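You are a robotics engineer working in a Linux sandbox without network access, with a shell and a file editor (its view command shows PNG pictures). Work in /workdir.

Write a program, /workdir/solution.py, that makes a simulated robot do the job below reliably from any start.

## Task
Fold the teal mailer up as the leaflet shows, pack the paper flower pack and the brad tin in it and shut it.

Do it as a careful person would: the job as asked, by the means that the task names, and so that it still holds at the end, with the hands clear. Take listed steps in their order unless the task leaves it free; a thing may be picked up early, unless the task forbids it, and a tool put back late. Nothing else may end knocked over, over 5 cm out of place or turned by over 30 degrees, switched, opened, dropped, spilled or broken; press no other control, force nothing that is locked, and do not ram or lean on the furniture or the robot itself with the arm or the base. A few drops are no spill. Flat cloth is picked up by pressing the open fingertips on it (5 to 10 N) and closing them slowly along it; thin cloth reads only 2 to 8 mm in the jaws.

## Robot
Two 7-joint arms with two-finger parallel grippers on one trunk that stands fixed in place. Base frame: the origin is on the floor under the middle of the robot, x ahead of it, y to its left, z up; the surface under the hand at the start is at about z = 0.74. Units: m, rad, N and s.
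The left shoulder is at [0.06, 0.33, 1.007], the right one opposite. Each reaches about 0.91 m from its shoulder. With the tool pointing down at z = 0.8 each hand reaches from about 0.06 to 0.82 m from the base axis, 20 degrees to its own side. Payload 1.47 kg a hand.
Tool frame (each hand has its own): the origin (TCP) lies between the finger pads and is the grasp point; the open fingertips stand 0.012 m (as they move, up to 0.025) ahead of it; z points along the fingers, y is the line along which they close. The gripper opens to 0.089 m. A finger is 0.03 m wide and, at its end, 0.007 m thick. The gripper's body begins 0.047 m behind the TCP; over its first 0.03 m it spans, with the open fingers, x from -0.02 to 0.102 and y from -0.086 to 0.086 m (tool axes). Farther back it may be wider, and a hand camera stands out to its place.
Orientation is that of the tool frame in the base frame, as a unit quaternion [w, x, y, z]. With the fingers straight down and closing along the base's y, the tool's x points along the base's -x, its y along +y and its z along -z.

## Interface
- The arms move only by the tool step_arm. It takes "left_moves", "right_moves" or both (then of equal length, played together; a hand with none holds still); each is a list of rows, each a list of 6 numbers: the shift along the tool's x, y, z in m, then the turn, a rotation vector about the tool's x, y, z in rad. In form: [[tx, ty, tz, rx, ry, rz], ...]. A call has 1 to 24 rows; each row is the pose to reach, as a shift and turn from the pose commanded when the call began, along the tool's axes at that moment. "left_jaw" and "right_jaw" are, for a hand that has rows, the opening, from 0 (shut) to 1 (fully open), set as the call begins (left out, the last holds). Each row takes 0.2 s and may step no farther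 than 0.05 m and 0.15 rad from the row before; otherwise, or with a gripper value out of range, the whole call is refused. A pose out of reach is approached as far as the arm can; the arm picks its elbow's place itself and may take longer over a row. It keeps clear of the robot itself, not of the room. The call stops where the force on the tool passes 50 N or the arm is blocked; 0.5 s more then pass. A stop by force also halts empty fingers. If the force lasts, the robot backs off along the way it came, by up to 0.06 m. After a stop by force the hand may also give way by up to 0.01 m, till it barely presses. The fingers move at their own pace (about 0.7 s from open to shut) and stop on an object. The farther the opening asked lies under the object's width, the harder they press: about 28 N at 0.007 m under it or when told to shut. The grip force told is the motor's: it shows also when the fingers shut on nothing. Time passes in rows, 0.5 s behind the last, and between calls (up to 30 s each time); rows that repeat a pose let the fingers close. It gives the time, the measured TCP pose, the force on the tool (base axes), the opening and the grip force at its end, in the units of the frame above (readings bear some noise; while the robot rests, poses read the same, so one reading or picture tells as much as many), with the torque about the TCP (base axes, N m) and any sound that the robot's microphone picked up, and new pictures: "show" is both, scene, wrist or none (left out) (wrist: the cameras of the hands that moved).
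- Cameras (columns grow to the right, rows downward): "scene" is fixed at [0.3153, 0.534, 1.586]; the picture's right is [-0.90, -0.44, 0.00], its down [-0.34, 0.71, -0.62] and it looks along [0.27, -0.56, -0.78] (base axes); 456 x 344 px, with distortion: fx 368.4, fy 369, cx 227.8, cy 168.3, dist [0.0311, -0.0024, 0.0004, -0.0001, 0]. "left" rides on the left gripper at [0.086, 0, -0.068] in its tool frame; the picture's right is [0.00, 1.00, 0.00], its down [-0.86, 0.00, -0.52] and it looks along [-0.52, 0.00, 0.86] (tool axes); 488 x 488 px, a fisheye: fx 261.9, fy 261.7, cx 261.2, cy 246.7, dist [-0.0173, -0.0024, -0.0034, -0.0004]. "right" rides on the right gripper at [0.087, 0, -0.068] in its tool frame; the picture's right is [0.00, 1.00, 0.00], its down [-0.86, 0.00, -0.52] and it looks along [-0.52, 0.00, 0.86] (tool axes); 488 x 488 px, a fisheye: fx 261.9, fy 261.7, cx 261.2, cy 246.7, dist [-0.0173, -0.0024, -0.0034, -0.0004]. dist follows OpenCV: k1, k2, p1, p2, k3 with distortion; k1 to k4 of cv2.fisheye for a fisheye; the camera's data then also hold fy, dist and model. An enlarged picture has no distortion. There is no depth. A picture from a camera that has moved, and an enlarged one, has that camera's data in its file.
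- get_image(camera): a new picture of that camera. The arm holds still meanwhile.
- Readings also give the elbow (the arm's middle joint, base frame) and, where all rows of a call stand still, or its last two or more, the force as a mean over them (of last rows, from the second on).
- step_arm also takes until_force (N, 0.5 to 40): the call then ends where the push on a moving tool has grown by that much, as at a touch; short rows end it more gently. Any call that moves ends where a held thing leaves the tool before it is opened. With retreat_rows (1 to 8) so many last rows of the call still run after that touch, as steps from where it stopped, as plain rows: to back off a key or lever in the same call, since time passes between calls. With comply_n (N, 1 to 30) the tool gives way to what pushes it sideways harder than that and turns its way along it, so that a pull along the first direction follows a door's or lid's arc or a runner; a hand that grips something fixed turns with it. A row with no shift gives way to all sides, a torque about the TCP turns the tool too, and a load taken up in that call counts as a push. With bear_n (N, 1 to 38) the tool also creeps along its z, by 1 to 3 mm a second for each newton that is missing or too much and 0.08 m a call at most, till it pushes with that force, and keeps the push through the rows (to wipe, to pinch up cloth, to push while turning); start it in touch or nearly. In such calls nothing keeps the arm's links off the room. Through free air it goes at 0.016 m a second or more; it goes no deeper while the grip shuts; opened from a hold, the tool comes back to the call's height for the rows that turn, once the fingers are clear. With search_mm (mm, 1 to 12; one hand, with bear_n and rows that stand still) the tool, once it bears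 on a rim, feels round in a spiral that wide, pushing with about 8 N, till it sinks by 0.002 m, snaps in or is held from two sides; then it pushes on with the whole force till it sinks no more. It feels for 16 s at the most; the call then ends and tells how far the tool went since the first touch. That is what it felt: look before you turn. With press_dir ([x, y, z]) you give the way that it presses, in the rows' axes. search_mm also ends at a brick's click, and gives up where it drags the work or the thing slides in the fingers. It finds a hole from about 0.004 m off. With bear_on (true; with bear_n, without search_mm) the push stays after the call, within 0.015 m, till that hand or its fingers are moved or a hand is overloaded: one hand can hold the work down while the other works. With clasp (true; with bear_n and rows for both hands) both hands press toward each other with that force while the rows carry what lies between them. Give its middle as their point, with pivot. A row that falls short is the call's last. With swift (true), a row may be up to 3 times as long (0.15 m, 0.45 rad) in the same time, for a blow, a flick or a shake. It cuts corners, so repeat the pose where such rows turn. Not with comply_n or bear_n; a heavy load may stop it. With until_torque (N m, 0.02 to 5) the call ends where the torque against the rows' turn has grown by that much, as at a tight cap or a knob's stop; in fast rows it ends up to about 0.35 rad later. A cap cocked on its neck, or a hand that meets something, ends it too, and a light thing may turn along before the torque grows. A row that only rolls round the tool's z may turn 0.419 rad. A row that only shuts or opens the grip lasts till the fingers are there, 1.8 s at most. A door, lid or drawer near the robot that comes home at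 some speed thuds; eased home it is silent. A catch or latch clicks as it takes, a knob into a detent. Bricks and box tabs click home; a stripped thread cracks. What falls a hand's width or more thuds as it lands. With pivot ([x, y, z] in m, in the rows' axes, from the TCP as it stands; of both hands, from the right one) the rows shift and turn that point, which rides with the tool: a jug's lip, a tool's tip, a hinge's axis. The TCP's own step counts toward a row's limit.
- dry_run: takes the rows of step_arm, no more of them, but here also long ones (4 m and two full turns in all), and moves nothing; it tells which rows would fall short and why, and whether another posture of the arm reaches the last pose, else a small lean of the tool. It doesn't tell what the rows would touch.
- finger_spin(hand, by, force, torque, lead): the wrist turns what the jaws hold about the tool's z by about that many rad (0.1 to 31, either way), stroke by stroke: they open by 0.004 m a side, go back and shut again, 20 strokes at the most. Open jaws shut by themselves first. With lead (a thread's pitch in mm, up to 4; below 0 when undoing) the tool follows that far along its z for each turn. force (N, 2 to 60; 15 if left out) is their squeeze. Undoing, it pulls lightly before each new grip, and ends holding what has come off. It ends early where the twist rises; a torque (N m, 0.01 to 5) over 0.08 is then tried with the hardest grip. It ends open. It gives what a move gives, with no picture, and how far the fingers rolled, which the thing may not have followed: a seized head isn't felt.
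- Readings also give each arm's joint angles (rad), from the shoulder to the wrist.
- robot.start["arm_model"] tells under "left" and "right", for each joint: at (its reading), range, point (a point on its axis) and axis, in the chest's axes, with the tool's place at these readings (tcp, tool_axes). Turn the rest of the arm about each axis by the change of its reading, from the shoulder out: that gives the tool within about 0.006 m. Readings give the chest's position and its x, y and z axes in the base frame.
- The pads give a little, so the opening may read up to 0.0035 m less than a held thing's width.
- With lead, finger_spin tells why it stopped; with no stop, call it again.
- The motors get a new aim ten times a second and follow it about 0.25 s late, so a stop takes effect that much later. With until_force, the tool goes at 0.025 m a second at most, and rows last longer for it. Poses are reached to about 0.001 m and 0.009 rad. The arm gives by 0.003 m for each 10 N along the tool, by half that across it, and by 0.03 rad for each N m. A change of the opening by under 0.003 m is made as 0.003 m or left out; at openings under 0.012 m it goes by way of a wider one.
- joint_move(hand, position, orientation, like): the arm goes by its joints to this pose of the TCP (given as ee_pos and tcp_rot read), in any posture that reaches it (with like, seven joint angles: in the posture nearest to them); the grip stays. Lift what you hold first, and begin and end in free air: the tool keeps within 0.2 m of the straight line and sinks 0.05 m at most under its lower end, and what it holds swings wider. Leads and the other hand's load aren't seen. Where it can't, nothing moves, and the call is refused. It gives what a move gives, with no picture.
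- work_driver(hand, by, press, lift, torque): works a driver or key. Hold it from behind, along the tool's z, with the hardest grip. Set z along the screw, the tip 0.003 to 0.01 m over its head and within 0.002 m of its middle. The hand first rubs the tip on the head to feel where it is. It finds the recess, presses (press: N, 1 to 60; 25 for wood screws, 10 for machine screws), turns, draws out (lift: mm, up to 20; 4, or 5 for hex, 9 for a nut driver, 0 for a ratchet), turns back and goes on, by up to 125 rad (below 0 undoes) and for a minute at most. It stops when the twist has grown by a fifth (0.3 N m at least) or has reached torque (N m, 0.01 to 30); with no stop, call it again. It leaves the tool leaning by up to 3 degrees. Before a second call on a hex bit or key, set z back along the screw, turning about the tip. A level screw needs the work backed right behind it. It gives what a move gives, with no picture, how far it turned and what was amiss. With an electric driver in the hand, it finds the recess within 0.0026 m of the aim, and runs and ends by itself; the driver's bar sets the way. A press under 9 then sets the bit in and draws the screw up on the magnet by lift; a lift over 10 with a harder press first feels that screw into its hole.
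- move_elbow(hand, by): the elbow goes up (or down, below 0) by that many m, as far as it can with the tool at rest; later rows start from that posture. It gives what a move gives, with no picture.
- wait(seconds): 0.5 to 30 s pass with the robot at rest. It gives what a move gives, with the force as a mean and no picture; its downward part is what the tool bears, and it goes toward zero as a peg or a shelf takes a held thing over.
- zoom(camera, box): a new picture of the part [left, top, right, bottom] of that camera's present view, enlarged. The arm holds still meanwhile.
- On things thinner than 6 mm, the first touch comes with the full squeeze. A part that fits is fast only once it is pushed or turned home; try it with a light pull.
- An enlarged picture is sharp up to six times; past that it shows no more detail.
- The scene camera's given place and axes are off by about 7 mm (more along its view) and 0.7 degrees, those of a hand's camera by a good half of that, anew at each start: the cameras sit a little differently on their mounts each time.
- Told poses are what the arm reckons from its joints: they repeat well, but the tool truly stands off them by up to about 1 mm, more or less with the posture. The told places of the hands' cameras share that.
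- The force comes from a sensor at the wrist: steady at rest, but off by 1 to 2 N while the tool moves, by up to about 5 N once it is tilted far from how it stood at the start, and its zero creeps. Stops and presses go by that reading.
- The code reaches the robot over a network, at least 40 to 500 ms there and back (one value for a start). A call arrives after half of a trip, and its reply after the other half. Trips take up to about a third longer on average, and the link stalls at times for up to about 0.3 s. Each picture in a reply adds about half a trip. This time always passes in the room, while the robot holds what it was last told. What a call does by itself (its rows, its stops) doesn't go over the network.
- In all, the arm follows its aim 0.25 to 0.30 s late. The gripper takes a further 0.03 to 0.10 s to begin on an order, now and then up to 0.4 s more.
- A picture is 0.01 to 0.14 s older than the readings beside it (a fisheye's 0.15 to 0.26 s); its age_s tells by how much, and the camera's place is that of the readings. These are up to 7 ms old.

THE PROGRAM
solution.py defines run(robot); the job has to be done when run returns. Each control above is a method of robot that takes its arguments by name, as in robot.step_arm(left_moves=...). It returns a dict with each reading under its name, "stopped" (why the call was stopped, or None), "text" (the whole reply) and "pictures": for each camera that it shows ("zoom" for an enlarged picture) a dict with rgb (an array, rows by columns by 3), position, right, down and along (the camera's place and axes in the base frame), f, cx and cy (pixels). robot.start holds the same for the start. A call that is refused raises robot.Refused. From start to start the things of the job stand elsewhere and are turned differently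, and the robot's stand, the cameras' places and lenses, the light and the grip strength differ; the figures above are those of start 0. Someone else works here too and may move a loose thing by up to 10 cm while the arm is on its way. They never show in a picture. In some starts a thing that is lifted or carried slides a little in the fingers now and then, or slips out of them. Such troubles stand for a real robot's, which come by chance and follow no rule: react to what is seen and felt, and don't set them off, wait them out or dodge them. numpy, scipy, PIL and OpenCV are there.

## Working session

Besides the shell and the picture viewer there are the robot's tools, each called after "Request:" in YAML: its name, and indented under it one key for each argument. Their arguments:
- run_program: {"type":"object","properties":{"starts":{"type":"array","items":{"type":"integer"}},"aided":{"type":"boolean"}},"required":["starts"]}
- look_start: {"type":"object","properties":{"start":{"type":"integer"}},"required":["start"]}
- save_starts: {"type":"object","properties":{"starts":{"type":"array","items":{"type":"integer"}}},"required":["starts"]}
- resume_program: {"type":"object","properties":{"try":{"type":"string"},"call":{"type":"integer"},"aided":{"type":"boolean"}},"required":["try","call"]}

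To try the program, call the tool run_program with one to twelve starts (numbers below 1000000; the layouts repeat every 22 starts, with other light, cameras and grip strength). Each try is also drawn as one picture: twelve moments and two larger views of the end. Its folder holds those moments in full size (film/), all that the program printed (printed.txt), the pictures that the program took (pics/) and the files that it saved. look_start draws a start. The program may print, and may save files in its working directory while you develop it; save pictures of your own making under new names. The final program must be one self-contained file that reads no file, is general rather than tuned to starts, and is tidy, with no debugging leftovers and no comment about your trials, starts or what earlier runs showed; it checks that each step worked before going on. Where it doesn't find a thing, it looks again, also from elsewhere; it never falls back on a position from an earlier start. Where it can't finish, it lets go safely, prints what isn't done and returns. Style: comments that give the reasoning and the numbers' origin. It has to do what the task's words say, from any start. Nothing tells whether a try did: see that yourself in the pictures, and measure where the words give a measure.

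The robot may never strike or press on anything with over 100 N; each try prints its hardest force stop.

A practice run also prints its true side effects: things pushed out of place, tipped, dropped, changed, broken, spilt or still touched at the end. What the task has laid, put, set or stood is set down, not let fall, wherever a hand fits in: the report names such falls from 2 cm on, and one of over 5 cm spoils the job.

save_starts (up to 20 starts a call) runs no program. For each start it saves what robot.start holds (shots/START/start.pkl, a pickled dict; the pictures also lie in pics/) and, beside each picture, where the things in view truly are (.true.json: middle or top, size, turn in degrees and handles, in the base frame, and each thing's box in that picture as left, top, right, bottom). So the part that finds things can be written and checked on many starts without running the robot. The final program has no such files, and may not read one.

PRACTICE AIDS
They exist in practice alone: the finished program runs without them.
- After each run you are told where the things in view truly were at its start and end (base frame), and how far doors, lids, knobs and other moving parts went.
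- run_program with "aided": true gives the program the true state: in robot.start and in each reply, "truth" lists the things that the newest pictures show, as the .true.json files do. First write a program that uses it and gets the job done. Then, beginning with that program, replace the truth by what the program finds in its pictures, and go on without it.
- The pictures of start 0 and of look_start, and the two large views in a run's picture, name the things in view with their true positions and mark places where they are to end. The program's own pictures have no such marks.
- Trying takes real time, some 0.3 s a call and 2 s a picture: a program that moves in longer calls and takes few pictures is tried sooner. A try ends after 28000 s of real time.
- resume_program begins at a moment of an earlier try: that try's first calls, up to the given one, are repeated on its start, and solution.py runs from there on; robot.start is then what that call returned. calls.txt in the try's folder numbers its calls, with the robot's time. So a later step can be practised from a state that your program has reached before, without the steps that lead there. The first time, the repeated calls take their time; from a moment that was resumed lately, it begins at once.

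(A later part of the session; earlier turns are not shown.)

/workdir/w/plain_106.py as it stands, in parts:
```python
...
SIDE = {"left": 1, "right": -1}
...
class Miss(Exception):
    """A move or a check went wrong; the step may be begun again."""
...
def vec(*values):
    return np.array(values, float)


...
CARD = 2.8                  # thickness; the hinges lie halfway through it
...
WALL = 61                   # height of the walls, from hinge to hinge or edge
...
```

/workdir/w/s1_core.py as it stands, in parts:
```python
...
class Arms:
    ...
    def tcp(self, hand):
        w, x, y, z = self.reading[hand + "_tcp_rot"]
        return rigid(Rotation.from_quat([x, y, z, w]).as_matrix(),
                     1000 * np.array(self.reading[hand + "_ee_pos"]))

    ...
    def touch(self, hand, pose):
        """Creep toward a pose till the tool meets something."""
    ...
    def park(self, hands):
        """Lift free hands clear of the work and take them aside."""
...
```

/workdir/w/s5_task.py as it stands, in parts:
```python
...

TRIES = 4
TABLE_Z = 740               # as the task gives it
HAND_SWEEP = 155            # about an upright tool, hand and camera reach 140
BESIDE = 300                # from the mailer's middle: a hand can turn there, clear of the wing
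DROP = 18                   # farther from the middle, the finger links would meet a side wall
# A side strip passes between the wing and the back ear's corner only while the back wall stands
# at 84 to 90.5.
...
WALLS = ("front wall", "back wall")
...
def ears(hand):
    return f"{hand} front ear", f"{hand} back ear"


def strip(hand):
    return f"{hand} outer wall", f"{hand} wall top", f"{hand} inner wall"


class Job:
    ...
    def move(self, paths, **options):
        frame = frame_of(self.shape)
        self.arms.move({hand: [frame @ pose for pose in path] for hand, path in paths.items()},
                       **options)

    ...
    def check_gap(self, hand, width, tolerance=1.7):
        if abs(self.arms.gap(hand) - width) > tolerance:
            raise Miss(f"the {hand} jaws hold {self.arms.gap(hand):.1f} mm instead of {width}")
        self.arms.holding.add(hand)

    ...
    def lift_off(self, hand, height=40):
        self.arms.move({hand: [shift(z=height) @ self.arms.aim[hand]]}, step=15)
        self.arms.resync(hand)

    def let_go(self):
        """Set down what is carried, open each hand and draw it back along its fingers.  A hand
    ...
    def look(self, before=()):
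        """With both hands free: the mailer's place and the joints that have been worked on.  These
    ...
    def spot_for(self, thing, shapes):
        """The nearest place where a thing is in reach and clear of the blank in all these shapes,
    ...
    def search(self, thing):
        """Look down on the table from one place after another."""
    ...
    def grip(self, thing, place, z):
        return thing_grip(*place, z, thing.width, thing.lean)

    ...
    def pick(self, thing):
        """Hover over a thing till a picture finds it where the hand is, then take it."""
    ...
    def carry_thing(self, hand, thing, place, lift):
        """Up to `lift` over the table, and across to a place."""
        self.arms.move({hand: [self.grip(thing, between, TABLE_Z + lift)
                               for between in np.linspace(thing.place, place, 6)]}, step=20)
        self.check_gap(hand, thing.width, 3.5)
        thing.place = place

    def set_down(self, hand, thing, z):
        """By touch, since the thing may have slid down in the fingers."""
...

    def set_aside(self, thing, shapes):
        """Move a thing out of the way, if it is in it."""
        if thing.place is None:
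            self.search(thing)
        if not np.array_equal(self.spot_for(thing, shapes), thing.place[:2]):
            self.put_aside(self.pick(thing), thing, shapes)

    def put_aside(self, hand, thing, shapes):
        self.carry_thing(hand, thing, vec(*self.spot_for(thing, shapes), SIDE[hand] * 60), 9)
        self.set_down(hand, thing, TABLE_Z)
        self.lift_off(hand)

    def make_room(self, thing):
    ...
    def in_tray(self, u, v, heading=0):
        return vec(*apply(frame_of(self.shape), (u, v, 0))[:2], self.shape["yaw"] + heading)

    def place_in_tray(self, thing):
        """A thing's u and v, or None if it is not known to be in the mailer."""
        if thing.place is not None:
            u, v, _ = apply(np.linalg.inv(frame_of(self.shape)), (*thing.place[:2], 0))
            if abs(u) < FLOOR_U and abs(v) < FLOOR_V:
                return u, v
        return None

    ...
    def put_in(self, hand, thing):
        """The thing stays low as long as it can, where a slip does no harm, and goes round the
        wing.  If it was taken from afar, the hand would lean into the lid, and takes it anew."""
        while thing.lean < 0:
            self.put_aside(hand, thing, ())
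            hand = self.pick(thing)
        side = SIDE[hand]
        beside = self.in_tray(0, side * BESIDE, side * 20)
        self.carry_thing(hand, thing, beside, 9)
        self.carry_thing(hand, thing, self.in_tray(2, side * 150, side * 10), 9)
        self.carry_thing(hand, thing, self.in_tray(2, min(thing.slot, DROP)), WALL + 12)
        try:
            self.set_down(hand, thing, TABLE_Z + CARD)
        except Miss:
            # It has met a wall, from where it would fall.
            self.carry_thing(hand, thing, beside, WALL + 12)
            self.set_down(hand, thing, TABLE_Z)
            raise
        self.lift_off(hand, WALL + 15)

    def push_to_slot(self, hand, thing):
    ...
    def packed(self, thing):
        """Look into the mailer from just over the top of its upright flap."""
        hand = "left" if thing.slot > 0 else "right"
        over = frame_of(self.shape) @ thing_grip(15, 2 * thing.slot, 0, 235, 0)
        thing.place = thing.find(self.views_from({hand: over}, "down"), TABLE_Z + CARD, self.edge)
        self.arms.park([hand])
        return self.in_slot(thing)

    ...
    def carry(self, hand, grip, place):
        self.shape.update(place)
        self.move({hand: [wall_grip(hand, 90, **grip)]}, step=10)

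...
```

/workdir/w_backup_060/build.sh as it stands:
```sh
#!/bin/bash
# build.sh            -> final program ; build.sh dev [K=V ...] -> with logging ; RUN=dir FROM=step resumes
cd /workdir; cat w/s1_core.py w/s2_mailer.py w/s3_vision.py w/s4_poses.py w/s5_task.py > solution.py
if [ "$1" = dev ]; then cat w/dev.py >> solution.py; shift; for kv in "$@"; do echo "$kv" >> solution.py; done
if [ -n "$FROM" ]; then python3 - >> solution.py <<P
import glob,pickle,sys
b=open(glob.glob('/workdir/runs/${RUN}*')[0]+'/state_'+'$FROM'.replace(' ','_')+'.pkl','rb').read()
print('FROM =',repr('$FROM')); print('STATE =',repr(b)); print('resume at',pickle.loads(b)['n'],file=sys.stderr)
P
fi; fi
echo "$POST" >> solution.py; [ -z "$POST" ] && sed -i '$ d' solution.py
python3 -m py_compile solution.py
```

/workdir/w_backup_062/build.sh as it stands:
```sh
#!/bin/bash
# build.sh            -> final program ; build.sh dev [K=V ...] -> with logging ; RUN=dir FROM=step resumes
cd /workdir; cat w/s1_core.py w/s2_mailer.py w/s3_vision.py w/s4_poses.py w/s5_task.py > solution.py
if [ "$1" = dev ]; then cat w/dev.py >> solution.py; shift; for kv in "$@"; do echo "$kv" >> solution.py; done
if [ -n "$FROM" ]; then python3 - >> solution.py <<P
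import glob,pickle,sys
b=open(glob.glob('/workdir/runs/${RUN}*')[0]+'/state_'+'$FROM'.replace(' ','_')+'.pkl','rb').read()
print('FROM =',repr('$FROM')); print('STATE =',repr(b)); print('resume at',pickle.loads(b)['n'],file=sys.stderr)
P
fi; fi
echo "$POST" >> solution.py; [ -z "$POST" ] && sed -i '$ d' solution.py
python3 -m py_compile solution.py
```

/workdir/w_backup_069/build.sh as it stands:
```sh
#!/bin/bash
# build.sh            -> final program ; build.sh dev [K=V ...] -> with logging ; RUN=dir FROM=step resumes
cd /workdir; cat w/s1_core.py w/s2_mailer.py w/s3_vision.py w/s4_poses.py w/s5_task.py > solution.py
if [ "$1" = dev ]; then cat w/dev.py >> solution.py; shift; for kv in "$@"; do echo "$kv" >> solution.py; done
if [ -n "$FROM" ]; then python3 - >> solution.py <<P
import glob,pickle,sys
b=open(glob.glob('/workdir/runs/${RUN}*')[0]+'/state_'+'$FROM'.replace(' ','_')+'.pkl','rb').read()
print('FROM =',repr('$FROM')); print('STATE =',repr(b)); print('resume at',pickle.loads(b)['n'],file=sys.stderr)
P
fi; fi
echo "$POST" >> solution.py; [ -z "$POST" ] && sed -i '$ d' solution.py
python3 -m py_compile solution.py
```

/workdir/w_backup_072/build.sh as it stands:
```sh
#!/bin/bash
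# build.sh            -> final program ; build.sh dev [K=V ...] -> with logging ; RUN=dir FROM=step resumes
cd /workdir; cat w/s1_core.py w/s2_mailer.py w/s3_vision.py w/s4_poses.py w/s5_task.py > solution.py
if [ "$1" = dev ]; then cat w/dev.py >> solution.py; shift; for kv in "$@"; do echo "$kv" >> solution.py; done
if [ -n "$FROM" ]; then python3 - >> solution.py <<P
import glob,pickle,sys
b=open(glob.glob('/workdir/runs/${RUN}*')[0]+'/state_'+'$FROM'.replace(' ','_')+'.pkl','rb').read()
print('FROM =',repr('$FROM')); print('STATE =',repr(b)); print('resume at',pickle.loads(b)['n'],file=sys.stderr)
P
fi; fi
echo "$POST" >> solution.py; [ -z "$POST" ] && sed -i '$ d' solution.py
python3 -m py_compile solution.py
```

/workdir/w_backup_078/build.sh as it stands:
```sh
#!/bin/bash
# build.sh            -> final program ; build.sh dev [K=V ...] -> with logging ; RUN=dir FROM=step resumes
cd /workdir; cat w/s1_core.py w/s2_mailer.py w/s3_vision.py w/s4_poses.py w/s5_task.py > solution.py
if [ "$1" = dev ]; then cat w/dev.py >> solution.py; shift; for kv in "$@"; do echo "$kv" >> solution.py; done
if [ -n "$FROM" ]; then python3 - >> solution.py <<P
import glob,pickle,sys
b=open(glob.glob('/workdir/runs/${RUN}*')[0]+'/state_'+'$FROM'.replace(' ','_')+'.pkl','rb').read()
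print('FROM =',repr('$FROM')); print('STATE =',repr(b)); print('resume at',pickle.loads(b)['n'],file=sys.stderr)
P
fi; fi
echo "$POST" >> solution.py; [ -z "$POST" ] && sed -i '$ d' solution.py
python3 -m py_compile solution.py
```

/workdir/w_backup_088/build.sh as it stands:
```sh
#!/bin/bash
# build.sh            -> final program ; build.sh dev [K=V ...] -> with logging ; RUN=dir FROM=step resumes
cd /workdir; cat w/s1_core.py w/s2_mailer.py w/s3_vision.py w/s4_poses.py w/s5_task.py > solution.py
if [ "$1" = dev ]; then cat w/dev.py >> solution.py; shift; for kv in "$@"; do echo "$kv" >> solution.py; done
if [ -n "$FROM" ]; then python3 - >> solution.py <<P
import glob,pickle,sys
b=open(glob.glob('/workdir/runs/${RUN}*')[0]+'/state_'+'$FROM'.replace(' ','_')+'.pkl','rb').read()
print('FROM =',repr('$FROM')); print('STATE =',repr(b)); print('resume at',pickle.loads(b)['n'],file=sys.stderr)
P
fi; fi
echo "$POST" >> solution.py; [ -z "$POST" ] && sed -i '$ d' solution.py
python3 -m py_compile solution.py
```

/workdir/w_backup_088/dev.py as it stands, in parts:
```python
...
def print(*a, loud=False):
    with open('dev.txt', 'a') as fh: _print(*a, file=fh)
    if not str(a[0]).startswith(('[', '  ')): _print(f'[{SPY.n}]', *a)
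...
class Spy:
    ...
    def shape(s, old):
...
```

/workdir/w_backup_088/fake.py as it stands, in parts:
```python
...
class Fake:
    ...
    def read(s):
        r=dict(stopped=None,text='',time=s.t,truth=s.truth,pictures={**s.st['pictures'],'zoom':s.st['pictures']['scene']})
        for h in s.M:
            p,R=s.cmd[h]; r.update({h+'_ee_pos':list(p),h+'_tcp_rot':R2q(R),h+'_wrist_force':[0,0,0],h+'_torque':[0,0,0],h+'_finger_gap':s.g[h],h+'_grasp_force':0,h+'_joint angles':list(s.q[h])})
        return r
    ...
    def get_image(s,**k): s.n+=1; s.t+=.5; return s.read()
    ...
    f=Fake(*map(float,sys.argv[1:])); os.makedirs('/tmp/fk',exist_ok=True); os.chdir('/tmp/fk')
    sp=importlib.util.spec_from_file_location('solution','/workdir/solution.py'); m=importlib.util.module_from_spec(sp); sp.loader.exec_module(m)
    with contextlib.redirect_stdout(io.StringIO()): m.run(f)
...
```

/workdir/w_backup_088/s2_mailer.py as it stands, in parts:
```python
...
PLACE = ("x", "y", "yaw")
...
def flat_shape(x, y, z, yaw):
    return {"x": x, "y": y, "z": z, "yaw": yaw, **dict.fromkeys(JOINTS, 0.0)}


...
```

Request:
resume_program:
  try: "106_start8011"
  call: 379
  aided: true

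```text
start 8011: the program ran to its end; ended at 777 s after 2 calls; force stops 0; side effects: flower pack is still touched; picture: runs/109_start8011/film.png
truly, at the start (base frame, m): teal mailer middle [0.556, -0.163, 0.741], turned -101.0 degrees; paper flower pack middle [0.634, 0.274, 0.749], turned -11.0 degrees; teal mailer inside top [0.56, -0.164, 0.743], turned -101.0 degrees; brad tin middle [0.655, -0.373, 0.749], turned 40.0 degrees; teal mailer left front ear middle [0.495, -0.041, 0.741], turned to -0.0 degrees (shut 90.0, open 0.0); teal mailer left inner wall middle [0.591, 0.019, 0.741], turned to 0.0 degrees (shut 90.0, open 0.0); teal mailer left wall top middle [0.585, -0.013, 0.741], turned to 0.0 degrees (shut 90.0, open 0.0); teal mailer left outer wall middle [0.578, -0.046, 0.741], turned to -0.0 degrees (shut 90.0, open 0.0); teal mailer front wall middle [0.474, -0.148, 0.741], turned to 0.0 degrees (shut 90.0, open 0.0); teal mailer right front ear middle [0.454, -0.254, 0.741], turned to -0.0 degrees (shut 90.0, open 0.0); teal mailer right inner wall middle [0.521, -0.346, 0.741], turned to 0.0 degrees (shut 90.0, open 0.0); teal mailer right wall top middle [0.527, -0.314, 0.741], turned to 0.0 degrees (shut 90.0, open 0.0); teal mailer right outer wall middle [0.533, -0.28, 0.741], turned to -0.0 degrees (shut 90.0, open 0.0); teal mailer left back ear middle [0.657, -0.072, 0.741], turned to 0.0 degrees (shut 90.0, open 0.0); teal mailer right back ear middle [0.617, -0.285, 0.741], turned to 0.0 degrees (shut 90.0, open 0.0); teal mailer back wall middle [0.639, -0.179, 0.741], turned to -0.0 degrees (shut 90.0, open 0.0)
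truly, at the end (base frame, m): teal mailer middle [0.511, -0.01, 0.741], turned -93.0 degrees; paper flower pack middle [0.525, 0.018, 0.813], turned -179.0 degrees; teal mailer inside top [0.515, -0.01, 0.743], turned -93.0 degrees; brad tin middle [0.655, -0.373, 0.749], turned 40.0 degrees; teal mailer lid middle [0.563, -0.012, 0.854], turned to 2.3 degrees (shut 90.0, open 0.0); teal mailer left wall top middle [0.515, 0.075, 0.803], turned to 90.0 degrees (shut 90.0, open 0.0); teal mailer left inner wall middle [0.514, 0.072, 0.773], turned to 89.3 degrees (shut 90.0, open 0.0); teal mailer front wall middle [0.457, -0.007, 0.772], turned to 89.9 degrees (shut 90.0, open 0.0); teal mailer left outer wall middle [0.515, 0.079, 0.772], turned to 89.5 degrees (shut 90.0, open 0.0); teal mailer left lid wing middle [0.568, 0.087, 0.855], turned to -0.1 degrees (shut 90.0, open 0.0); teal mailer back wall middle [0.564, -0.012, 0.772], turned to 89.2 degrees (shut 90.0, open 0.0); teal mailer tuck flap middle [0.561, -0.012, 0.933], turned to -0.0 degrees (shut 90.0, open 0.0); teal mailer right wall top middle [0.507, -0.095, 0.803], turned to 88.0 degrees (shut 90.0, open 0.0); teal mailer right inner wall middle [0.507, -0.091, 0.773], turned to 91.4 degrees (shut 90.0, open 0.0); teal mailer right outer wall middle [0.506, -0.098, 0.772], turned to 89.5 degrees (shut 90.0, open 0.0); teal mailer right lid wing middle [0.559, -0.112, 0.855], turned to 0.3 degrees (shut 90.0, open 0.0)
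truly, parts that move: teal mailer left front ear turns from 90 (shut) to 0 (open) degrees: -0 at the start, -0 to -0 on the way, -0 at the end; teal mailer left inner wall turns from 90 (shut) to 0 (open) degrees: 0 at the start, 0 to 89.3 on the way, 89.3 at the end; teal mailer left wall top turns from 90 (shut) to 0 (open) degrees: 0 at the start, 0 to 90 on the way, 90 at the end; teal mailer left outer wall turns from 90 (shut) to 0 (open) degrees: -0 at the start, -0 to 89.5 on the way, 89.5 at the end; teal mailer front wall turns from 90 (shut) to 0 (open) degrees: 0 at the start, 0 to 89.9 on the way, 89.9 at the end; teal mailer right front ear turns from 90 (shut) to 0 (open) degrees: -0 at the start, -0 to -0 on the way, -0 at the end; teal mailer right inner wall turns from 90 (shut) to 0 (open) degrees: 0 at the start, 0 to 91.4 on the way, 91.4 at the end; teal mailer right wall top turns from 90 (shut) to 0 (open) degrees: 0 at the start, 0 to 88 on the way, 88 at the end
['time: 775.8', 'left_ee_pos: [0.5059, 0.0173, 0.8434]', 'left_wrist_force: [-0.5, 0.6, -0.2]', 'left_finger_gap: 0.0451', 'left_grasp_force: 21.8']
teal mailer [0.511, -0.01, 0.741] -93.0 0
paper flower pack [0.525, 0.018, 0.813] -179.0 0
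```

```bash
cd /workdir
python3 - <<'E'
p='w/s5_task.py'
s=open(p).read()
def rep(old,new):
    global s
    assert s.count(old)==1,old
    s=s.replace(old,new)
rep('TRIES = 4\n','TRIES = 6\n')
rep('''BESIDE = 300                # from the mailer's middle: a hand can turn there, clear of the wing
''','''BESIDE = 300                # from the mailer's middle: a hand can turn there, clear of the wing
OVER_WALL = WALL + 18       # a thing clears the wall's top even if it slides 15 in the fingers
''')
rep('''    def set_aside(self, thing, shapes):
''','''    def lay_on_table(self, hand, thing, place, lift):
        self.carry_thing(hand, thing, place, lift)
        self.set_down(hand, thing, TABLE_Z)
        self.lift_off(hand)

    def set_aside(self, thing, shapes):
''')
rep('''        self.carry_thing(hand, thing, vec(*self.spot_for(thing, shapes), SIDE[hand] * 60), 9)
        self.set_down(hand, thing, TABLE_Z)
        self.lift_off(hand)
''','''        self.lay_on_table(hand, thing, vec(*self.spot_for(thing, shapes), SIDE[hand] * 60), 9)
''')
rep('''        self.carry_thing(hand, thing, self.in_tray(2, min(thing.slot, DROP)), WALL + 12)
        try:
            self.set_down(hand, thing, TABLE_Z + CARD)
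        except Miss:
            # It has met a wall, from where it would fall.
            self.carry_thing(hand, thing, beside, WALL + 12)
            self.set_down(hand, thing, TABLE_Z)
            raise
        self.lift_off(hand, WALL + 15)
''','''        if self.hangs_low(hand, thing):
            self.lay_on_table(hand, thing, beside, 15)
            raise Miss(f"the {thing.name} has slid in the fingers")
        self.carry_thing(hand, thing, self.in_tray(2, min(thing.slot, DROP)), OVER_WALL)
        try:
            self.set_down(hand, thing, TABLE_Z + CARD)
        except Miss:
            # It has met a wall, from where it would fall.
            self.lay_on_table(hand, thing, beside, OVER_WALL)
            raise
        self.lift_off(hand, WALL + 15)

    def hangs_low(self, hand, thing):
        """A thing that has slid meets the table while the hand is still above where it took it."""
        try:
            self.arms.move({hand: [self.grip(thing, thing.place, TABLE_Z + 3)]}, step=2,
                           until_force=3)
        except Miss:
            self.check_gap(hand, thing.width, 3.5)
            return True
        return False
''')
open(p,'w').write(s)
E
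w/build.sh; awk 'length>100' solution.py; grep -n -E "^(WALL|TIP|PLACE|JOINTS|TOP)\b" solution.py; grep -n "def flat_shape\|def frame_of\|def lean_for\|def thing_grip" -A9 solution.py | head -70; grep -n "def find_blank" -A32 solution.py | grep -n -E "shape|dict"
```

```text
321:WALL = 61                   # height of the walls, from hinge to hinge or edge
325:TOP = 6.7                   # between outer and inner side wall
398:PLACE = ("x", "y", "yaw")
399:JOINTS = ("pitch",) + tuple(panel.name for panel in PANELS[1:])
760:TIP = 25                    # shut fingertips ahead of the TCP
402:def flat_shape(x, y, z, yaw):
403-    return {"x": x, "y": y, "z": z, "yaw": yaw, **dict.fromkeys(JOINTS, 0.0)}
404-
405-
406:def frame_of(shape):
407-    return shift(shape["x"], shape["y"], shape["z"]) @ turn(Z, shape["yaw"])
408-
409-
410-def panel_poses(shape):
411-    """For each panel, what takes it from the flat blank to the base frame."""
412-    poses = {"floor": frame_of(shape) @ turn(Y, shape["pitch"], (FLOOR_U, 0, CARD / 2))}
413-    for panel in PANELS[1:]:
414-        poses[panel.name] = poses[panel.parent] @ turn(panel.axis, shape[panel.name], panel.pivot)
415-    return poses
--
894:def thing_grip(x, y, heading, z, gap, lean=10):
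895-    """Grip across a flat thing that stands at height z, the tips 4 off the ground.  At heading 0
896-    the hand leans toward the robot and has its camera on that side, both clear of the lid."""
897-    along = vec(cos(heading), sin(heading), 0)
898-    return tool(vec(x, y, z + 7), facing(cos(lean) * Z - sin(lean) * along, -along),
899-                tip_offset(gap))
900-
901-
902:def lean_for(hand, place):
903-    """The usual lean for a thing at this place or, if that would stretch the arm, the opposite.
904-    The wrist, 247 behind the TCP, gets 710 from the shoulder; 30 of that are kept in hand."""
905-    def stretch(lean):
906-        wrist = backed(thing_grip(*place, 0, 0, lean), 247)[:2, 3]
907-        return max(680, np.linalg.norm(wrist - SHOULDER[hand]))
908-
909-    return min((10, -10), key=stretch)
910-
911-
16:495-        row, column = np.unravel_index(scores.argmax(), scores.shape)
18:497-            best = (scores[row, column], flat_shape(xs[row + half], ys[column + half], z, yaw))
22:501-def find_table_edge(views, shape):
25:504-    xs, ys = np.arange(270, shape["x"], 1.0), np.arange(-260, 260, 4.0)
28:507-        rgb, shown = view.plan(view.rgb, xs, ys, shape["z"])
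```

```bash
cd /workdir && python3 - <<'E'
p='w/s5_task.py'
s=open(p).read()
old="OVER_WALL = WALL + 18       # a thing clears the wall's top even if it slides 15 in the fingers\n"
new="OVER_WALL = 79              # its top is at 64, and a thing can slide 14 down in the fingers\n"
assert old in s
open(p,'w').write(s.replace(old,new))
E
w/build.sh; cp solution.py w/plain_110.py; cat >> solution.py <<'E'


def run(robot):
    job = Job(robot)
    job.shape = flat_shape(508, 0, 740, 0)
    job.shape.update({k: 90 for k in WALLS + ears('left') + ears('right') + strip('left') + strip('right')})
    job.edge = 433
    pack, tin = job.things
    tin.place = vec(655, -373, 0)
    pack.place, pack.lean = job.in_tray(2, 150, 10), 10
    job.arms.holding.add('left')
    low = job.hangs_low('left', pack)
    print('hangs low', low, job.arms.tcp('left')[:3, 3].round(1), job.arms.reading['left_wrist_force'])
    if low:
        job.lay_on_table('left', pack, job.in_tray(0, BESIDE, 20), 15)
    job.let_go(); job.look(); print({k: round(job.shape[k], 1) for k in PLACE}, job.packed(pack), pack.place)
    for thing in job.things:
        for _ in range(TRIES):
            try:
                job.pack(thing)
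            except Miss as miss:
                print(thing.name, miss); job.let_go()
            job.look()
            done = job.packed(thing)
            print(thing.name, done, job.place_in_tray(thing), {k: round(job.shape[k], 1) for k in PLACE})
            if done: break
E
```

```text
(no output)
```

Request:
resume_program:
  try: "106_start8011"
  call: 378

```text
start 8011: the program ran to its end; ended at 1566 s after 399 calls; force stops 0; side effects: none; picture: runs/110_start8011/film.png
truly, at the start (base frame, m): teal mailer middle [0.556, -0.163, 0.741], turned -101.0 degrees; paper flower pack middle [0.634, 0.274, 0.749], turned -11.0 degrees; teal mailer inside top [0.56, -0.164, 0.743], turned -101.0 degrees; brad tin middle [0.655, -0.373, 0.749], turned 40.0 degrees; teal mailer left front ear middle [0.495, -0.041, 0.741], turned to -0.0 degrees (shut 90.0, open 0.0); teal mailer left inner wall middle [0.591, 0.019, 0.741], turned to 0.0 degrees (shut 90.0, open 0.0); teal mailer left wall top middle [0.585, -0.013, 0.741], turned to 0.0 degrees (shut 90.0, open 0.0); teal mailer left outer wall middle [0.578, -0.046, 0.741], turned to -0.0 degrees (shut 90.0, open 0.0); teal mailer front wall middle [0.474, -0.148, 0.741], turned to 0.0 degrees (shut 90.0, open 0.0); teal mailer right front ear middle [0.454, -0.254, 0.741], turned to -0.0 degrees (shut 90.0, open 0.0); teal mailer right inner wall middle [0.521, -0.346, 0.741], turned to 0.0 degrees (shut 90.0, open 0.0); teal mailer right wall top middle [0.527, -0.314, 0.741], turned to 0.0 degrees (shut 90.0, open 0.0); teal mailer right outer wall middle [0.533, -0.28, 0.741], turned to -0.0 degrees (shut 90.0, open 0.0); teal mailer left back ear middle [0.657,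 -0.072, 0.741], turned to 0.0 degrees (shut 90.0, open 0.0); teal mailer right back ear middle [0.617, -0.285, 0.741], turned to 0.0 degrees (shut 90.0, open 0.0); teal mailer back wall middle [0.639, -0.179, 0.741], turned to -0.0 degrees (shut 90.0, open 0.0)
truly, at the end (base frame, m): teal mailer middle [0.509, -0.004, 0.741], turned -90.0 degrees; paper flower pack middle [0.527, 0.289, 0.749], turned -163.0 degrees; teal mailer inside top [0.513, -0.004, 0.743], turned -90.0 degrees; brad tin middle [0.503, -0.031, 0.752], turned 136.0 degrees; teal mailer tuck flap middle [0.559, -0.004, 0.933], turned to -0.0 degrees (shut 90.0, open 0.0); teal mailer left lid wing middle [0.562, 0.096, 0.855], turned to 0.0 degrees (shut 90.0, open 0.0); teal mailer right lid wing middle [0.562, -0.103, 0.855], turned to 0.3 degrees (shut 90.0, open 0.0); teal mailer left wall top middle [0.509, 0.082, 0.803], turned to 89.8 degrees (shut 90.0, open 0.0); teal mailer lid middle [0.562, -0.004, 0.854], turned to 2.3 degrees (shut 90.0, open 0.0); teal mailer right wall top middle [0.509, -0.089, 0.803], turned to 88.0 degrees (shut 90.0, open 0.0); teal mailer left outer wall middle [0.509, 0.085, 0.772], turned to 89.5 degrees (shut 90.0, open 0.0); teal mailer left inner wall middle [0.509, 0.078, 0.773], turned to 89.5 degrees (shut 90.0, open 0.0); teal mailer right outer wall middle [0.509, -0.092, 0.772], turned to 89.5 degrees (shut 90.0, open 0.0); teal mailer right inner wall middle [0.509, -0.085, 0.773], turned to 91.4 degrees (shut 90.0, open 0.0); teal mailer front wall middle [0.455, -0.004, 0.772], turned to 89.9 degrees (shut 90.0, open 0.0); teal mailer back wall middle [0.563, -0.004, 0.772], turned to 89.4 degrees (shut 90.0, open 0.0)
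truly, parts that move: teal mailer left front ear turns from 90 (shut) to 0 (open) degrees: -0 at the start, -0 to -0 on the way, -0 at the end; teal mailer left inner wall turns from 90 (shut) to 0 (open) degrees: 0 at the start, 0 to 89.5 on the way, 89.5 at the end; teal mailer left wall top turns from 90 (shut) to 0 (open) degrees: 0 at the start, 0 to 90 on the way, 89.8 at the end; teal mailer left outer wall turns from 90 (shut) to 0 (open) degrees: -0 at the start, -0 to 89.5 on the way, 89.5 at the end; teal mailer front wall turns from 90 (shut) to 0 (open) degrees: 0 at the start, 0 to 89.9 on the way, 89.9 at the end; teal mailer right front ear turns from 90 (shut) to 0 (open) degrees: -0 at the start, -0 to 89.5 on the way, 89.5 at the end; teal mailer right inner wall turns from 90 (shut) to 0 (open) degrees: 0 at the start, 0 to 91.4 on the way, 91.4 at the end; teal mailer right wall top turns from 90 (shut) to 0 (open) degrees: 0 at the start, 0 to 88 on the way, 88 at the end
hangs low True [504.6 148.6 779.6] [-1.0, 0.8, 0.8]
{'x': np.float64(510.8), 'y': np.float64(-9.4), 'yaw': np.float64(-2.4)} False [518.26709735 295.63577634  20.        ]
paper flower pack the paper flower pack has slid in the fingers
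paper flower pack False None {'x': np.float64(511.7), 'y': np.float64(-9.9), 'yaw': np.float64(-2.4)}
paper flower pack the paper flower pack has slid in the fingers
paper flower pack False None {'x': np.float64(511.4), 'y': np.float64(-10.5), 'yaw': np.float64(-2.4)}
paper flower pack the paper flower pack has slid in the fingers
paper flower pack False None {'x': np.float64(511.7), 'y': np.float64(-10.9), 'yaw': np.float64(-2.4)}
paper flower pack the paper flower pack has slid in the fingers
paper flower pack False None {'x': np.float64(511.8), 'y': np.float64(-11.5), 'yaw': np.float64(-2.5)}
paper flower pack the paper flower pack has slid in the fingers
paper flower pack False None {'x': np.float64(511.9), 'y': np.float64(-11.8), 'yaw': np.float64(-2.5)}
paper flower pack the paper flower pack has slid in the fingers
paper flower pack False None {'x': np.float64(512.1), 'y': np.float64(-12.7), 'yaw': np.float64(-2.4)}
brad tin the brad tin has slid in the fingers
brad tin False None {'x': np.float64(511.9), 'y': np.float64(-12.8), 'yaw': np.float64(-2.5)}
brad tin True (np.float64(0.8414586522925447), np.float64(-18.761471516889923)) {'x': np.float64(512.3), 'y': np.float64(-12.4), 'yaw': np.float64(-2.2)}
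```

```bash
cd /workdir && python3 - <<'E'
p='w/s5_task.py'
s=open(p).read()
old="self.in_tray(2, side * 150, side * 10)"
assert s.count(old)==1
s=s.replace(old,"self.in_tray(2, side * NEAR, side * 10)")
old="DROP = 18 "
assert s.count(old)==1
s=s.replace(old,"NEAR = 165                  # at 145, the finger links would meet the side wall from outside\nDROP = 18 ")
open(p,'w').write(s)
E
sed -n '/^def run(robot):/,$p' solution.py | tail -n +8 > w/p_seat.py; head -4 w/p_seat.py
w/build.sh; cp solution.py w/plain_110.py; awk 'length>100' solution.py
python3 - <<'E'
s=open('/workdir/w/p_seat.py').read()
s=s[s.index('def run(robot):'):]
s+='''
    # further checks with an unslid thing, at falling heights: where does the touch come?
'''
open('/workdir/solution.py','a').write('\n\n'+s.replace("{k: round(job.shape[k], 1) for k in PLACE}","[round(float(job.shape[k]), 1) for k in PLACE]"))
E
python3 -m py_compile solution.py; tail -32 solution.py | head -8
```

```text
def run(robot):
    job = Job(robot)
    job.shape = flat_shape(508, 0, 740, 0)
    try:
        job.run()
    except (Failure, Miss) as trouble:
        job.give_up(trouble)


def run(robot):
    job = Job(robot)
```

Request:
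resume_program:
  try: "106_start8011"
  call: 378

```text
start 8011: the program ran to its end; ended at 1115 s after 171 calls; force stops 0; side effects: none; picture: runs/111_start8011/film.png
truly, at the start (base frame, m): teal mailer middle [0.556, -0.163, 0.741], turned -101.0 degrees; paper flower pack middle [0.634, 0.274, 0.749], turned -11.0 degrees; teal mailer inside top [0.56, -0.164, 0.743], turned -101.0 degrees; brad tin middle [0.655, -0.373, 0.749], turned 40.0 degrees; teal mailer left front ear middle [0.495, -0.041, 0.741], turned to -0.0 degrees (shut 90.0, open 0.0); teal mailer left inner wall middle [0.591, 0.019, 0.741], turned to 0.0 degrees (shut 90.0, open 0.0); teal mailer left wall top middle [0.585, -0.013, 0.741], turned to 0.0 degrees (shut 90.0, open 0.0); teal mailer left outer wall middle [0.578, -0.046, 0.741], turned to -0.0 degrees (shut 90.0, open 0.0); teal mailer front wall middle [0.474, -0.148, 0.741], turned to 0.0 degrees (shut 90.0, open 0.0); teal mailer right front ear middle [0.454, -0.254, 0.741], turned to -0.0 degrees (shut 90.0, open 0.0); teal mailer right inner wall middle [0.521, -0.346, 0.741], turned to 0.0 degrees (shut 90.0, open 0.0); teal mailer right wall top middle [0.527, -0.314, 0.741], turned to 0.0 degrees (shut 90.0, open 0.0); teal mailer right outer wall middle [0.533, -0.28, 0.741], turned to -0.0 degrees (shut 90.0, open 0.0); teal mailer left back ear middle [0.657, -0.072, 0.741], turned to 0.0 degrees (shut 90.0, open 0.0); teal mailer right back ear middle [0.617, -0.285, 0.741], turned to 0.0 degrees (shut 90.0, open 0.0); teal mailer back wall middle [0.639, -0.179, 0.741], turned to -0.0 degrees (shut 90.0, open 0.0)
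truly, at the end (base frame, m): teal mailer middle [0.509, -0.004, 0.741], turned -91.0 degrees; paper flower pack middle [0.52, 0.04, 0.752], turned 176.0 degrees; teal mailer inside top [0.513, -0.004, 0.743], turned -91.0 degrees; brad tin middle [0.509, -0.024, 0.752], turned 99.0 degrees; teal mailer tuck flap middle [0.56, -0.005, 0.933], turned to -0.0 degrees (shut 90.0, open 0.0); teal mailer left lid wing middle [0.564, 0.095, 0.855], turned to 0.0 degrees (shut 90.0, open 0.0); teal mailer right lid wing middle [0.56, -0.104, 0.855], turned to 0.3 degrees (shut 90.0, open 0.0); teal mailer left wall top middle [0.511, 0.081, 0.803], turned to 90.0 degrees (shut 90.0, open 0.0); teal mailer lid middle [0.562, -0.005, 0.854], turned to 2.3 degrees (shut 90.0, open 0.0); teal mailer right wall top middle [0.508, -0.089, 0.803], turned to 88.0 degrees (shut 90.0, open 0.0); teal mailer left outer wall middle [0.511, 0.085, 0.772], turned to 89.5 degrees (shut 90.0, open 0.0); teal mailer left inner wall middle [0.51, 0.078, 0.773], turned to 89.3 degrees (shut 90.0, open 0.0); teal mailer right outer wall middle [0.508, -0.092, 0.772], turned to 89.5 degrees (shut 90.0, open 0.0); teal mailer right inner wall middle [0.508, -0.085, 0.773], turned to 91.4 degrees (shut 90.0, open 0.0); teal mailer front wall middle [0.456, -0.003, 0.772], turned to 89.9 degrees (shut 90.0, open 0.0); teal mailer back wall middle [0.563, -0.005, 0.772], turned to 89.3 degrees (shut 90.0, open 0.0)
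truly, parts that move: teal mailer left front ear turns from 90 (shut) to 0 (open) degrees: -0 at the start, -0 to -0 on the way, -0 at the end; teal mailer left inner wall turns from 90 (shut) to 0 (open) degrees: 0 at the start, 0 to 89.3 on the way, 89.3 at the end; teal mailer left wall top turns from 90 (shut) to 0 (open) degrees: 0 at the start, 0 to 90 on the way, 90 at the end; teal mailer left outer wall turns from 90 (shut) to 0 (open) degrees: -0 at the start, -0 to 89.5 on the way, 89.5 at the end; teal mailer front wall turns from 90 (shut) to 0 (open) degrees: 0 at the start, 0 to 89.9 on the way, 89.9 at the end; teal mailer right front ear turns from 90 (shut) to 0 (open) degrees: -0 at the start, -0 to 89.5 on the way, 89.5 at the end; teal mailer right inner wall turns from 90 (shut) to 0 (open) degrees: 0 at the start, 0 to 91.4 on the way, 91.4 at the end; teal mailer right wall top turns from 90 (shut) to 0 (open) degrees: 0 at the start, 0 to 88 on the way, 88 at the end
hangs low True [504.5 148.6 779.6] [-0.8, 1.1, 0.7]
[511.1, -1.8, -0.9] False [519.11121096 294.96944507  20.        ]
paper flower pack the paper flower pack has slid in the fingers
paper flower pack False None [510.8, -3.5, -1.7]
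paper flower pack True (np.float64(1.070034088961279), np.float64(41.31790758361031)) [518.0, -6.4, -0.5]
brad tin True (np.float64(6.682983433200661), np.float64(-20.163138480986582)) [512.5, -5.0, -2.4]
```

```bash
cd /workdir && w/build.sh && cat >> solution.py <<'E'


def run(robot):
    job = Job(robot)
    job.shape = flat_shape(508, 0, 740, 0)
    job.shape.update({k: 90 for k in WALLS + ears('left') + ears('right') + strip('left') + strip('right')})
    job.edge = 433
    pack, tin = job.things
    tin.place = vec(655, -373, 0)
    pack.place, pack.lean = job.in_tray(2, 150, 10), 10
    job.lay_on_table('left', pack, vec(600, 330, 60), 15); job.arms.park(['left'])
    def truth(name, hand):
        out = {}
        for cam in (hand, 'scene'):
            out.update({t['name']: t['centre'] for t in robot.get_image(camera=cam)['truth']})
        return out.get(name), out.get('teal mailer')
    for thing in job.things:
        for k in range(7):
            try:
                hand = job.pick(thing); side = SIDE[hand]; z0 = job.arms.tcp(hand)[2, 3]
                job.carry_thing(hand, thing, job.in_tray(0, side * BESIDE, side * 20), 9)
                job.carry_thing(hand, thing, job.in_tray(2, side * NEAR, side * 10), 9)
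                f0 = job.arms.reading[hand + '_wrist_force']
                low = job.hangs_low(hand, thing)
                r = job.arms.reading; z1 = job.arms.tcp(hand)[2, 3]
                t = truth(thing.name, hand)
                job.arms.touch(hand, job.grip(thing, thing.place, TABLE_Z - 5))
                print(thing.name[:5], low, 'dz %.1f' % (z1 - z0), f0, r[hand + '_wrist_force'], t, 'touch %.1f' % (job.arms.tcp(hand)[2, 3] - z0))
                job.lay_on_table(hand, thing, vec(560 + 20 * k, side * (320 + 15 * k), side * (40 + 20 * k)), 12)
            except Miss as miss:
                print(thing.name[:5], str(miss)[:70]); job.let_go(); job.search(thing)
        job.arms.park([hand])
E
```

```text
(no output)
```

Request:
resume_program:
  try: "106_start8011"
  call: 378
  aided: true

```text
start 8011: the program crashed; ended at 807 s after 19 calls; force stops 0; side effects: flower pack is still touched; picture: runs/112_start8011/film.png
truly, at the start (base frame, m): teal mailer middle [0.556, -0.163, 0.741], turned -101.0 degrees; paper flower pack middle [0.634, 0.274, 0.749], turned -11.0 degrees; teal mailer inside top [0.56, -0.164, 0.743], turned -101.0 degrees; brad tin middle [0.655, -0.373, 0.749], turned 40.0 degrees; teal mailer left front ear middle [0.495, -0.041, 0.741], turned to -0.0 degrees (shut 90.0, open 0.0); teal mailer left inner wall middle [0.591, 0.019, 0.741], turned to 0.0 degrees (shut 90.0, open 0.0); teal mailer left wall top middle [0.585, -0.013, 0.741], turned to 0.0 degrees (shut 90.0, open 0.0); teal mailer left outer wall middle [0.578, -0.046, 0.741], turned to -0.0 degrees (shut 90.0, open 0.0); teal mailer front wall middle [0.474, -0.148, 0.741], turned to 0.0 degrees (shut 90.0, open 0.0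); teal mailer right front ear middle [0.454, -0.254, 0.741], turned to -0.0 degrees (shut 90.0, open 0.0); teal mailer right inner wall middle [0.521, -0.346, 0.741], turned to 0.0 degrees (shut 90.0, open 0.0); teal mailer right wall top middle [0.527, -0.314, 0.741], turned to 0.0 degrees (shut 90.0, open 0.0); teal mailer right outer wall middle [0.533, -0.28, 0.741], turned to -0.0 degrees (shut 90.0, open 0.0); teal mailer left back ear middle [0.657, -0.072, 0.741], turned to 0.0 degrees (shut 90.0, open 0.0); teal mailer right back ear middle [0.617, -0.285, 0.741], turned to 0.0 degrees (shut 90.0, open 0.0); teal mailer back wall middle [0.639, -0.179, 0.741], turned to -0.0 degrees (shut 90.0, open 0.0)
truly, at the end (base frame, m): teal mailer middle [0.508, 0.0, 0.741], turned -90.0 degrees; paper flower pack middle [0.516, 0.166, 0.751], turned -170.0 degrees; teal mailer inside top [0.512, 0.0, 0.743], turned -90.0 degrees; brad tin middle [0.655, -0.373, 0.749], turned 40.0 degrees; teal mailer left outer wall middle [0.507, 0.088, 0.772], turned to 89.5 degrees (shut 90.0, open 0.0); teal mailer left inner wall middle [0.507, 0.081, 0.773], turned to 89.3 degrees (shut 90.0, open 0.0); teal mailer left front ear middle [0.477, 0.085, 0.771], turned to 89.5 degrees (shut 90.0, open 0.0); teal mailer left wall top middle [0.507, 0.085, 0.803], turned to 90.0 degrees (shut 90.0, open 0.0); teal mailer left back ear middle [0.538, 0.085, 0.771], turned to 89.5 degrees (shut 90.0, open 0.0); teal mailer left lid wing middle [0.561, 0.099, 0.855], turned to 0.0 degrees (shut 90.0, open 0.0); teal mailer right lid wing middle [0.562, -0.099, 0.855], turned to 0.3 degrees (shut 90.0, open 0.0); teal mailer front wall middle [0.454, -0.001, 0.772], turned to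 89.9 degrees (shut 90.0, open 0.0); teal mailer back wall middle [0.562, 0.0, 0.772], turned to 89.1 degrees (shut 90.0, open 0.0); teal mailer lid middle [0.561, 0.0, 0.854], turned to 2.3 degrees (shut 90.0, open 0.0); teal mailer right wall top middle [0.509, -0.085, 0.803], turned to 88.0 degrees (shut 90.0, open 0.0); teal mailer right outer wall middle [0.509, -0.089, 0.772], turned to 89.5 degrees (shut 90.0, open 0.0)
truly, parts that move: teal mailer left front ear turns from 90 (shut) to 0 (open) degrees: -0 at the start, -0 to 89.5 on the way, 89.5 at the end; teal mailer left inner wall turns from 90 (shut) to 0 (open) degrees: 0 at the start, 0 to 89.3 on the way, 89.3 at the end; teal mailer left wall top turns from 90 (shut) to 0 (open) degrees: 0 at the start, 0 to 90 on the way, 90 at the end; teal mailer left outer wall turns from 90 (shut) to 0 (open) degrees: -0 at the start, -0 to 89.5 on the way, 89.5 at the end; teal mailer front wall turns from 90 (shut) to 0 (open) degrees: 0 at the start, 0 to 89.9 on the way, 89.9 at the end; teal mailer right front ear turns from 90 (shut) to 0 (open) degrees: -0 at the start, -0 to -0 on the way, -0 at the end; teal mailer right inner wall turns from 90 (shut) to 0 (open) degrees: 0 at the start, 0 to 91.4 on the way, 91.4 at the end; teal mailer right wall top turns from 90 (shut) to 0 (open) degrees: 0 at the start, 0 to 88 on the way, 88 at the end
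Traceback (most recent call last):
  File "solution.py", line 1750, in run
    t = truth(thing.name, hand)
  File "solution.py", line 1739, in truth
    out.update({t['name']: t['centre'] for t in robot.get_image(camera=cam)['truth']})
                           ~^^^^^^^^^^
KeyError: 'centre'
```

```bash
cd /workdir && sed -i "s/t\['name'\]: t\['centre'\] for/t['name']: t.get('centre') for/" solution.py && cp solution.py w/p_seat_full.py
```

```text
(no output)
```

Request:
resume_program:
  try: "106_start8011"
  call: 378
  aided: true

```text
start 8011: the program ran to its end; ended at 1337 s after 305 calls; force stops 0; side effects: none; picture: runs/113_start8011/film.png
truly, at the start (base frame, m): teal mailer middle [0.556, -0.163, 0.741], turned -101.0 degrees; paper flower pack middle [0.634, 0.274, 0.749], turned -11.0 degrees; teal mailer inside top [0.56, -0.164, 0.743], turned -101.0 degrees; brad tin middle [0.655, -0.373, 0.749], turned 40.0 degrees; teal mailer left front ear middle [0.495, -0.041, 0.741], turned to -0.0 degrees (shut 90.0, open 0.0); teal mailer left inner wall middle [0.591, 0.019, 0.741], turned to 0.0 degrees (shut 90.0, open 0.0); teal mailer left wall top middle [0.585, -0.013, 0.741], turned to 0.0 degrees (shut 90.0, open 0.0); teal mailer left outer wall middle [0.578, -0.046, 0.741], turned to -0.0 degrees (shut 90.0, open 0.0); teal mailer front wall middle [0.474, -0.148, 0.741], turned to 0.0 degrees (shut 90.0, open 0.0); teal mailer right front ear middle [0.454, -0.254, 0.741], turned to -0.0 degrees (shut 90.0, open 0.0); teal mailer right inner wall middle [0.521, -0.346, 0.741], turned to 0.0 degrees (shut 90.0, open 0.0); teal mailer right wall top middle [0.527, -0.314, 0.741], turned to 0.0 degrees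 (shut 90.0, open 0.0); teal mailer right outer wall middle [0.533, -0.28, 0.741], turned to -0.0 degrees (shut 90.0, open 0.0); teal mailer left back ear middle [0.657, -0.072, 0.741], turned to 0.0 degrees (shut 90.0, open 0.0); teal mailer right back ear middle [0.617, -0.285, 0.741], turned to 0.0 degrees (shut 90.0, open 0.0); teal mailer back wall middle [0.639, -0.179, 0.741], turned to -0.0 degrees (shut 90.0, open 0.0)
truly, at the end (base frame, m): teal mailer middle [0.508, 0.0, 0.741], turned -90.0 degrees; paper flower pack middle [0.675, 0.411, 0.749], turned -20.0 degrees; teal mailer inside top [0.512, 0.0, 0.743], turned -90.0 degrees; brad tin middle [0.69, -0.406, 0.749], turned 118.0 degrees; teal mailer right lid wing middle [0.562, -0.099, 0.855], turned to 0.3 degrees (shut 90.0, open 0.0); teal mailer left wall top middle [0.507, 0.085, 0.803], turned to 90.0 degrees (shut 90.0, open 0.0); teal mailer right wall top middle [0.509, -0.085, 0.803], turned to 88.0 degrees (shut 90.0, open 0.0); teal mailer tuck flap middle [0.559, 0.0, 0.933], turned to -0.0 degrees (shut 90.0, open 0.0); teal mailer left front ear middle [0.477, 0.085, 0.771], turned to 89.5 degrees (shut 90.0, open 0.0); teal mailer left outer wall middle [0.507, 0.088, 0.772], turned to 89.5 degrees (shut 90.0, open 0.0); teal mailer right outer wall middle [0.509, -0.089, 0.772], turned to 89.5 degrees (shut 90.0, open 0.0); teal mailer left inner wall middle [0.507, 0.081, 0.773], turned to 89.3 degrees (shut 90.0, open 0.0); teal mailer right inner wall middle [0.508, -0.082, 0.773], turned to 91.4 degrees (shut 90.0, open 0.0); teal mailer left back ear middle [0.538, 0.085, 0.771], turned to 89.5 degrees (shut 90.0, open 0.0); teal mailer right back ear middle [0.539, -0.085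, 0.771], turned to 89.5 degrees (shut 90.0, open 0.0); teal mailer lid middle [0.561, 0.0, 0.854], turned to 2.3 degrees (shut 90.0, open 0.0)
truly, parts that move: teal mailer left front ear turns from 90 (shut) to 0 (open) degrees: -0 at the start, -0 to 89.5 on the way, 89.5 at the end; teal mailer left inner wall turns from 90 (shut) to 0 (open) degrees: 0 at the start, 0 to 89.3 on the way, 89.3 at the end; teal mailer left wall top turns from 90 (shut) to 0 (open) degrees: 0 at the start, 0 to 90 on the way, 90 at the end; teal mailer left outer wall turns from 90 (shut) to 0 (open) degrees: -0 at the start, -0 to 89.5 on the way, 89.5 at the end; teal mailer front wall turns from 90 (shut) to 0 (open) degrees: 0 at the start, 0 to 89.9 on the way, 89.9 at the end; teal mailer right front ear turns from 90 (shut) to 0 (open) degrees: -0 at the start, -0 to 89.5 on the way, 89.5 at the end; teal mailer right inner wall turns from 90 (shut) to 0 (open) degrees: 0 at the start, 0 to 91.4 on the way, 91.4 at the end; teal mailer right wall top turns from 90 (shut) to 0 (open) degrees: 0 at the start, 0 to 88 on the way, 88 at the end
paper False dz 2.8 [0.0, 0.6, -0.4] [-0.4, 0.5, 0.0] ([0.515, 0.166, 0.752], [0.508, 0.0, 0.741]) touch 0.3
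paper False dz 2.9 [0.0, 0.2, -0.4] [-0.6, 0.4, -0.4] ([0.514, 0.166, 0.752], [0.508, 0.0, 0.741]) touch 0.2
paper False dz 2.9 [0.0, 0.8, 0.0] [-0.3, 0.4, -0.4] ([0.515, 0.166, 0.752], [0.508, 0.0, 0.741]) touch 0.1
paper True dz 3.3 [-0.1, 0.4, 0.1] [-0.8, 0.7, 0.5] ([0.514, 0.165, 0.75], [0.508, 0.0, 0.741]) touch 3.3
paper False dz 3.2 [-0.2, 0.4, 0.0] [-0.3, 0.1, -0.2] ([0.515, 0.166, 0.752], [0.508, 0.0, 0.741]) touch 0.1
paper False dz 3.6 [0.2, 0.7, 0.0] [-0.2, 0.5, -0.2] ([0.517, 0.166, 0.753], [0.508, 0.0, 0.741]) touch 0.2
paper False dz 2.4 [-0.2, 0.7, 0.2] [-0.5, 0.5, 0.0] ([0.515, 0.166, 0.752], [0.508, 0.0, 0.741]) touch -0.2
brad  False dz 3.5 [-0.2, 1.9, 0.6] [0.1, 1.9, 0.3] ([0.499, -0.164, 0.752], [0.508, 0.0, 0.741]) touch 0.2
brad  False dz 2.6 [-0.4, 1.9, 0.3] [0.2, 1.8, 0.7] ([0.499, -0.163, 0.752], [0.508, 0.0, 0.741]) touch 0.2
brad  False dz 2.1 [0.1, 2.1, 0.3] [-0.2, 1.8, 0.6] ([0.499, -0.164, 0.751], [0.508, 0.0, 0.741]) touch -0.1
brad  False dz 2.6 [-0.3, 1.6, 0.5] [-0.2, 1.5, 0.4] ([0.5, -0.164, 0.752], [0.508, 0.0, 0.741]) touch 0.3
brad  True dz 8.6 [-0.1, 1.5, 1.0] [-0.2, 1.8, 1.0] ([0.502, -0.164, 0.749], [0.508, 0.0, 0.741]) touch 8.6
brad  True dz 8.5 [-0.2, 2.2, 0.2] [-0.3, 2.3, 0.5] ([0.501, -0.164, 0.749], [0.508, 0.0, 0.741]) touch 8.5
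brad  False dz 2.8 [-0.4, 2.1, 0.2] [-0.4, 2.2, 0.6] ([0.5, -0.164, 0.751], [0.508, 0.0, 0.741]) touch 0.3
```

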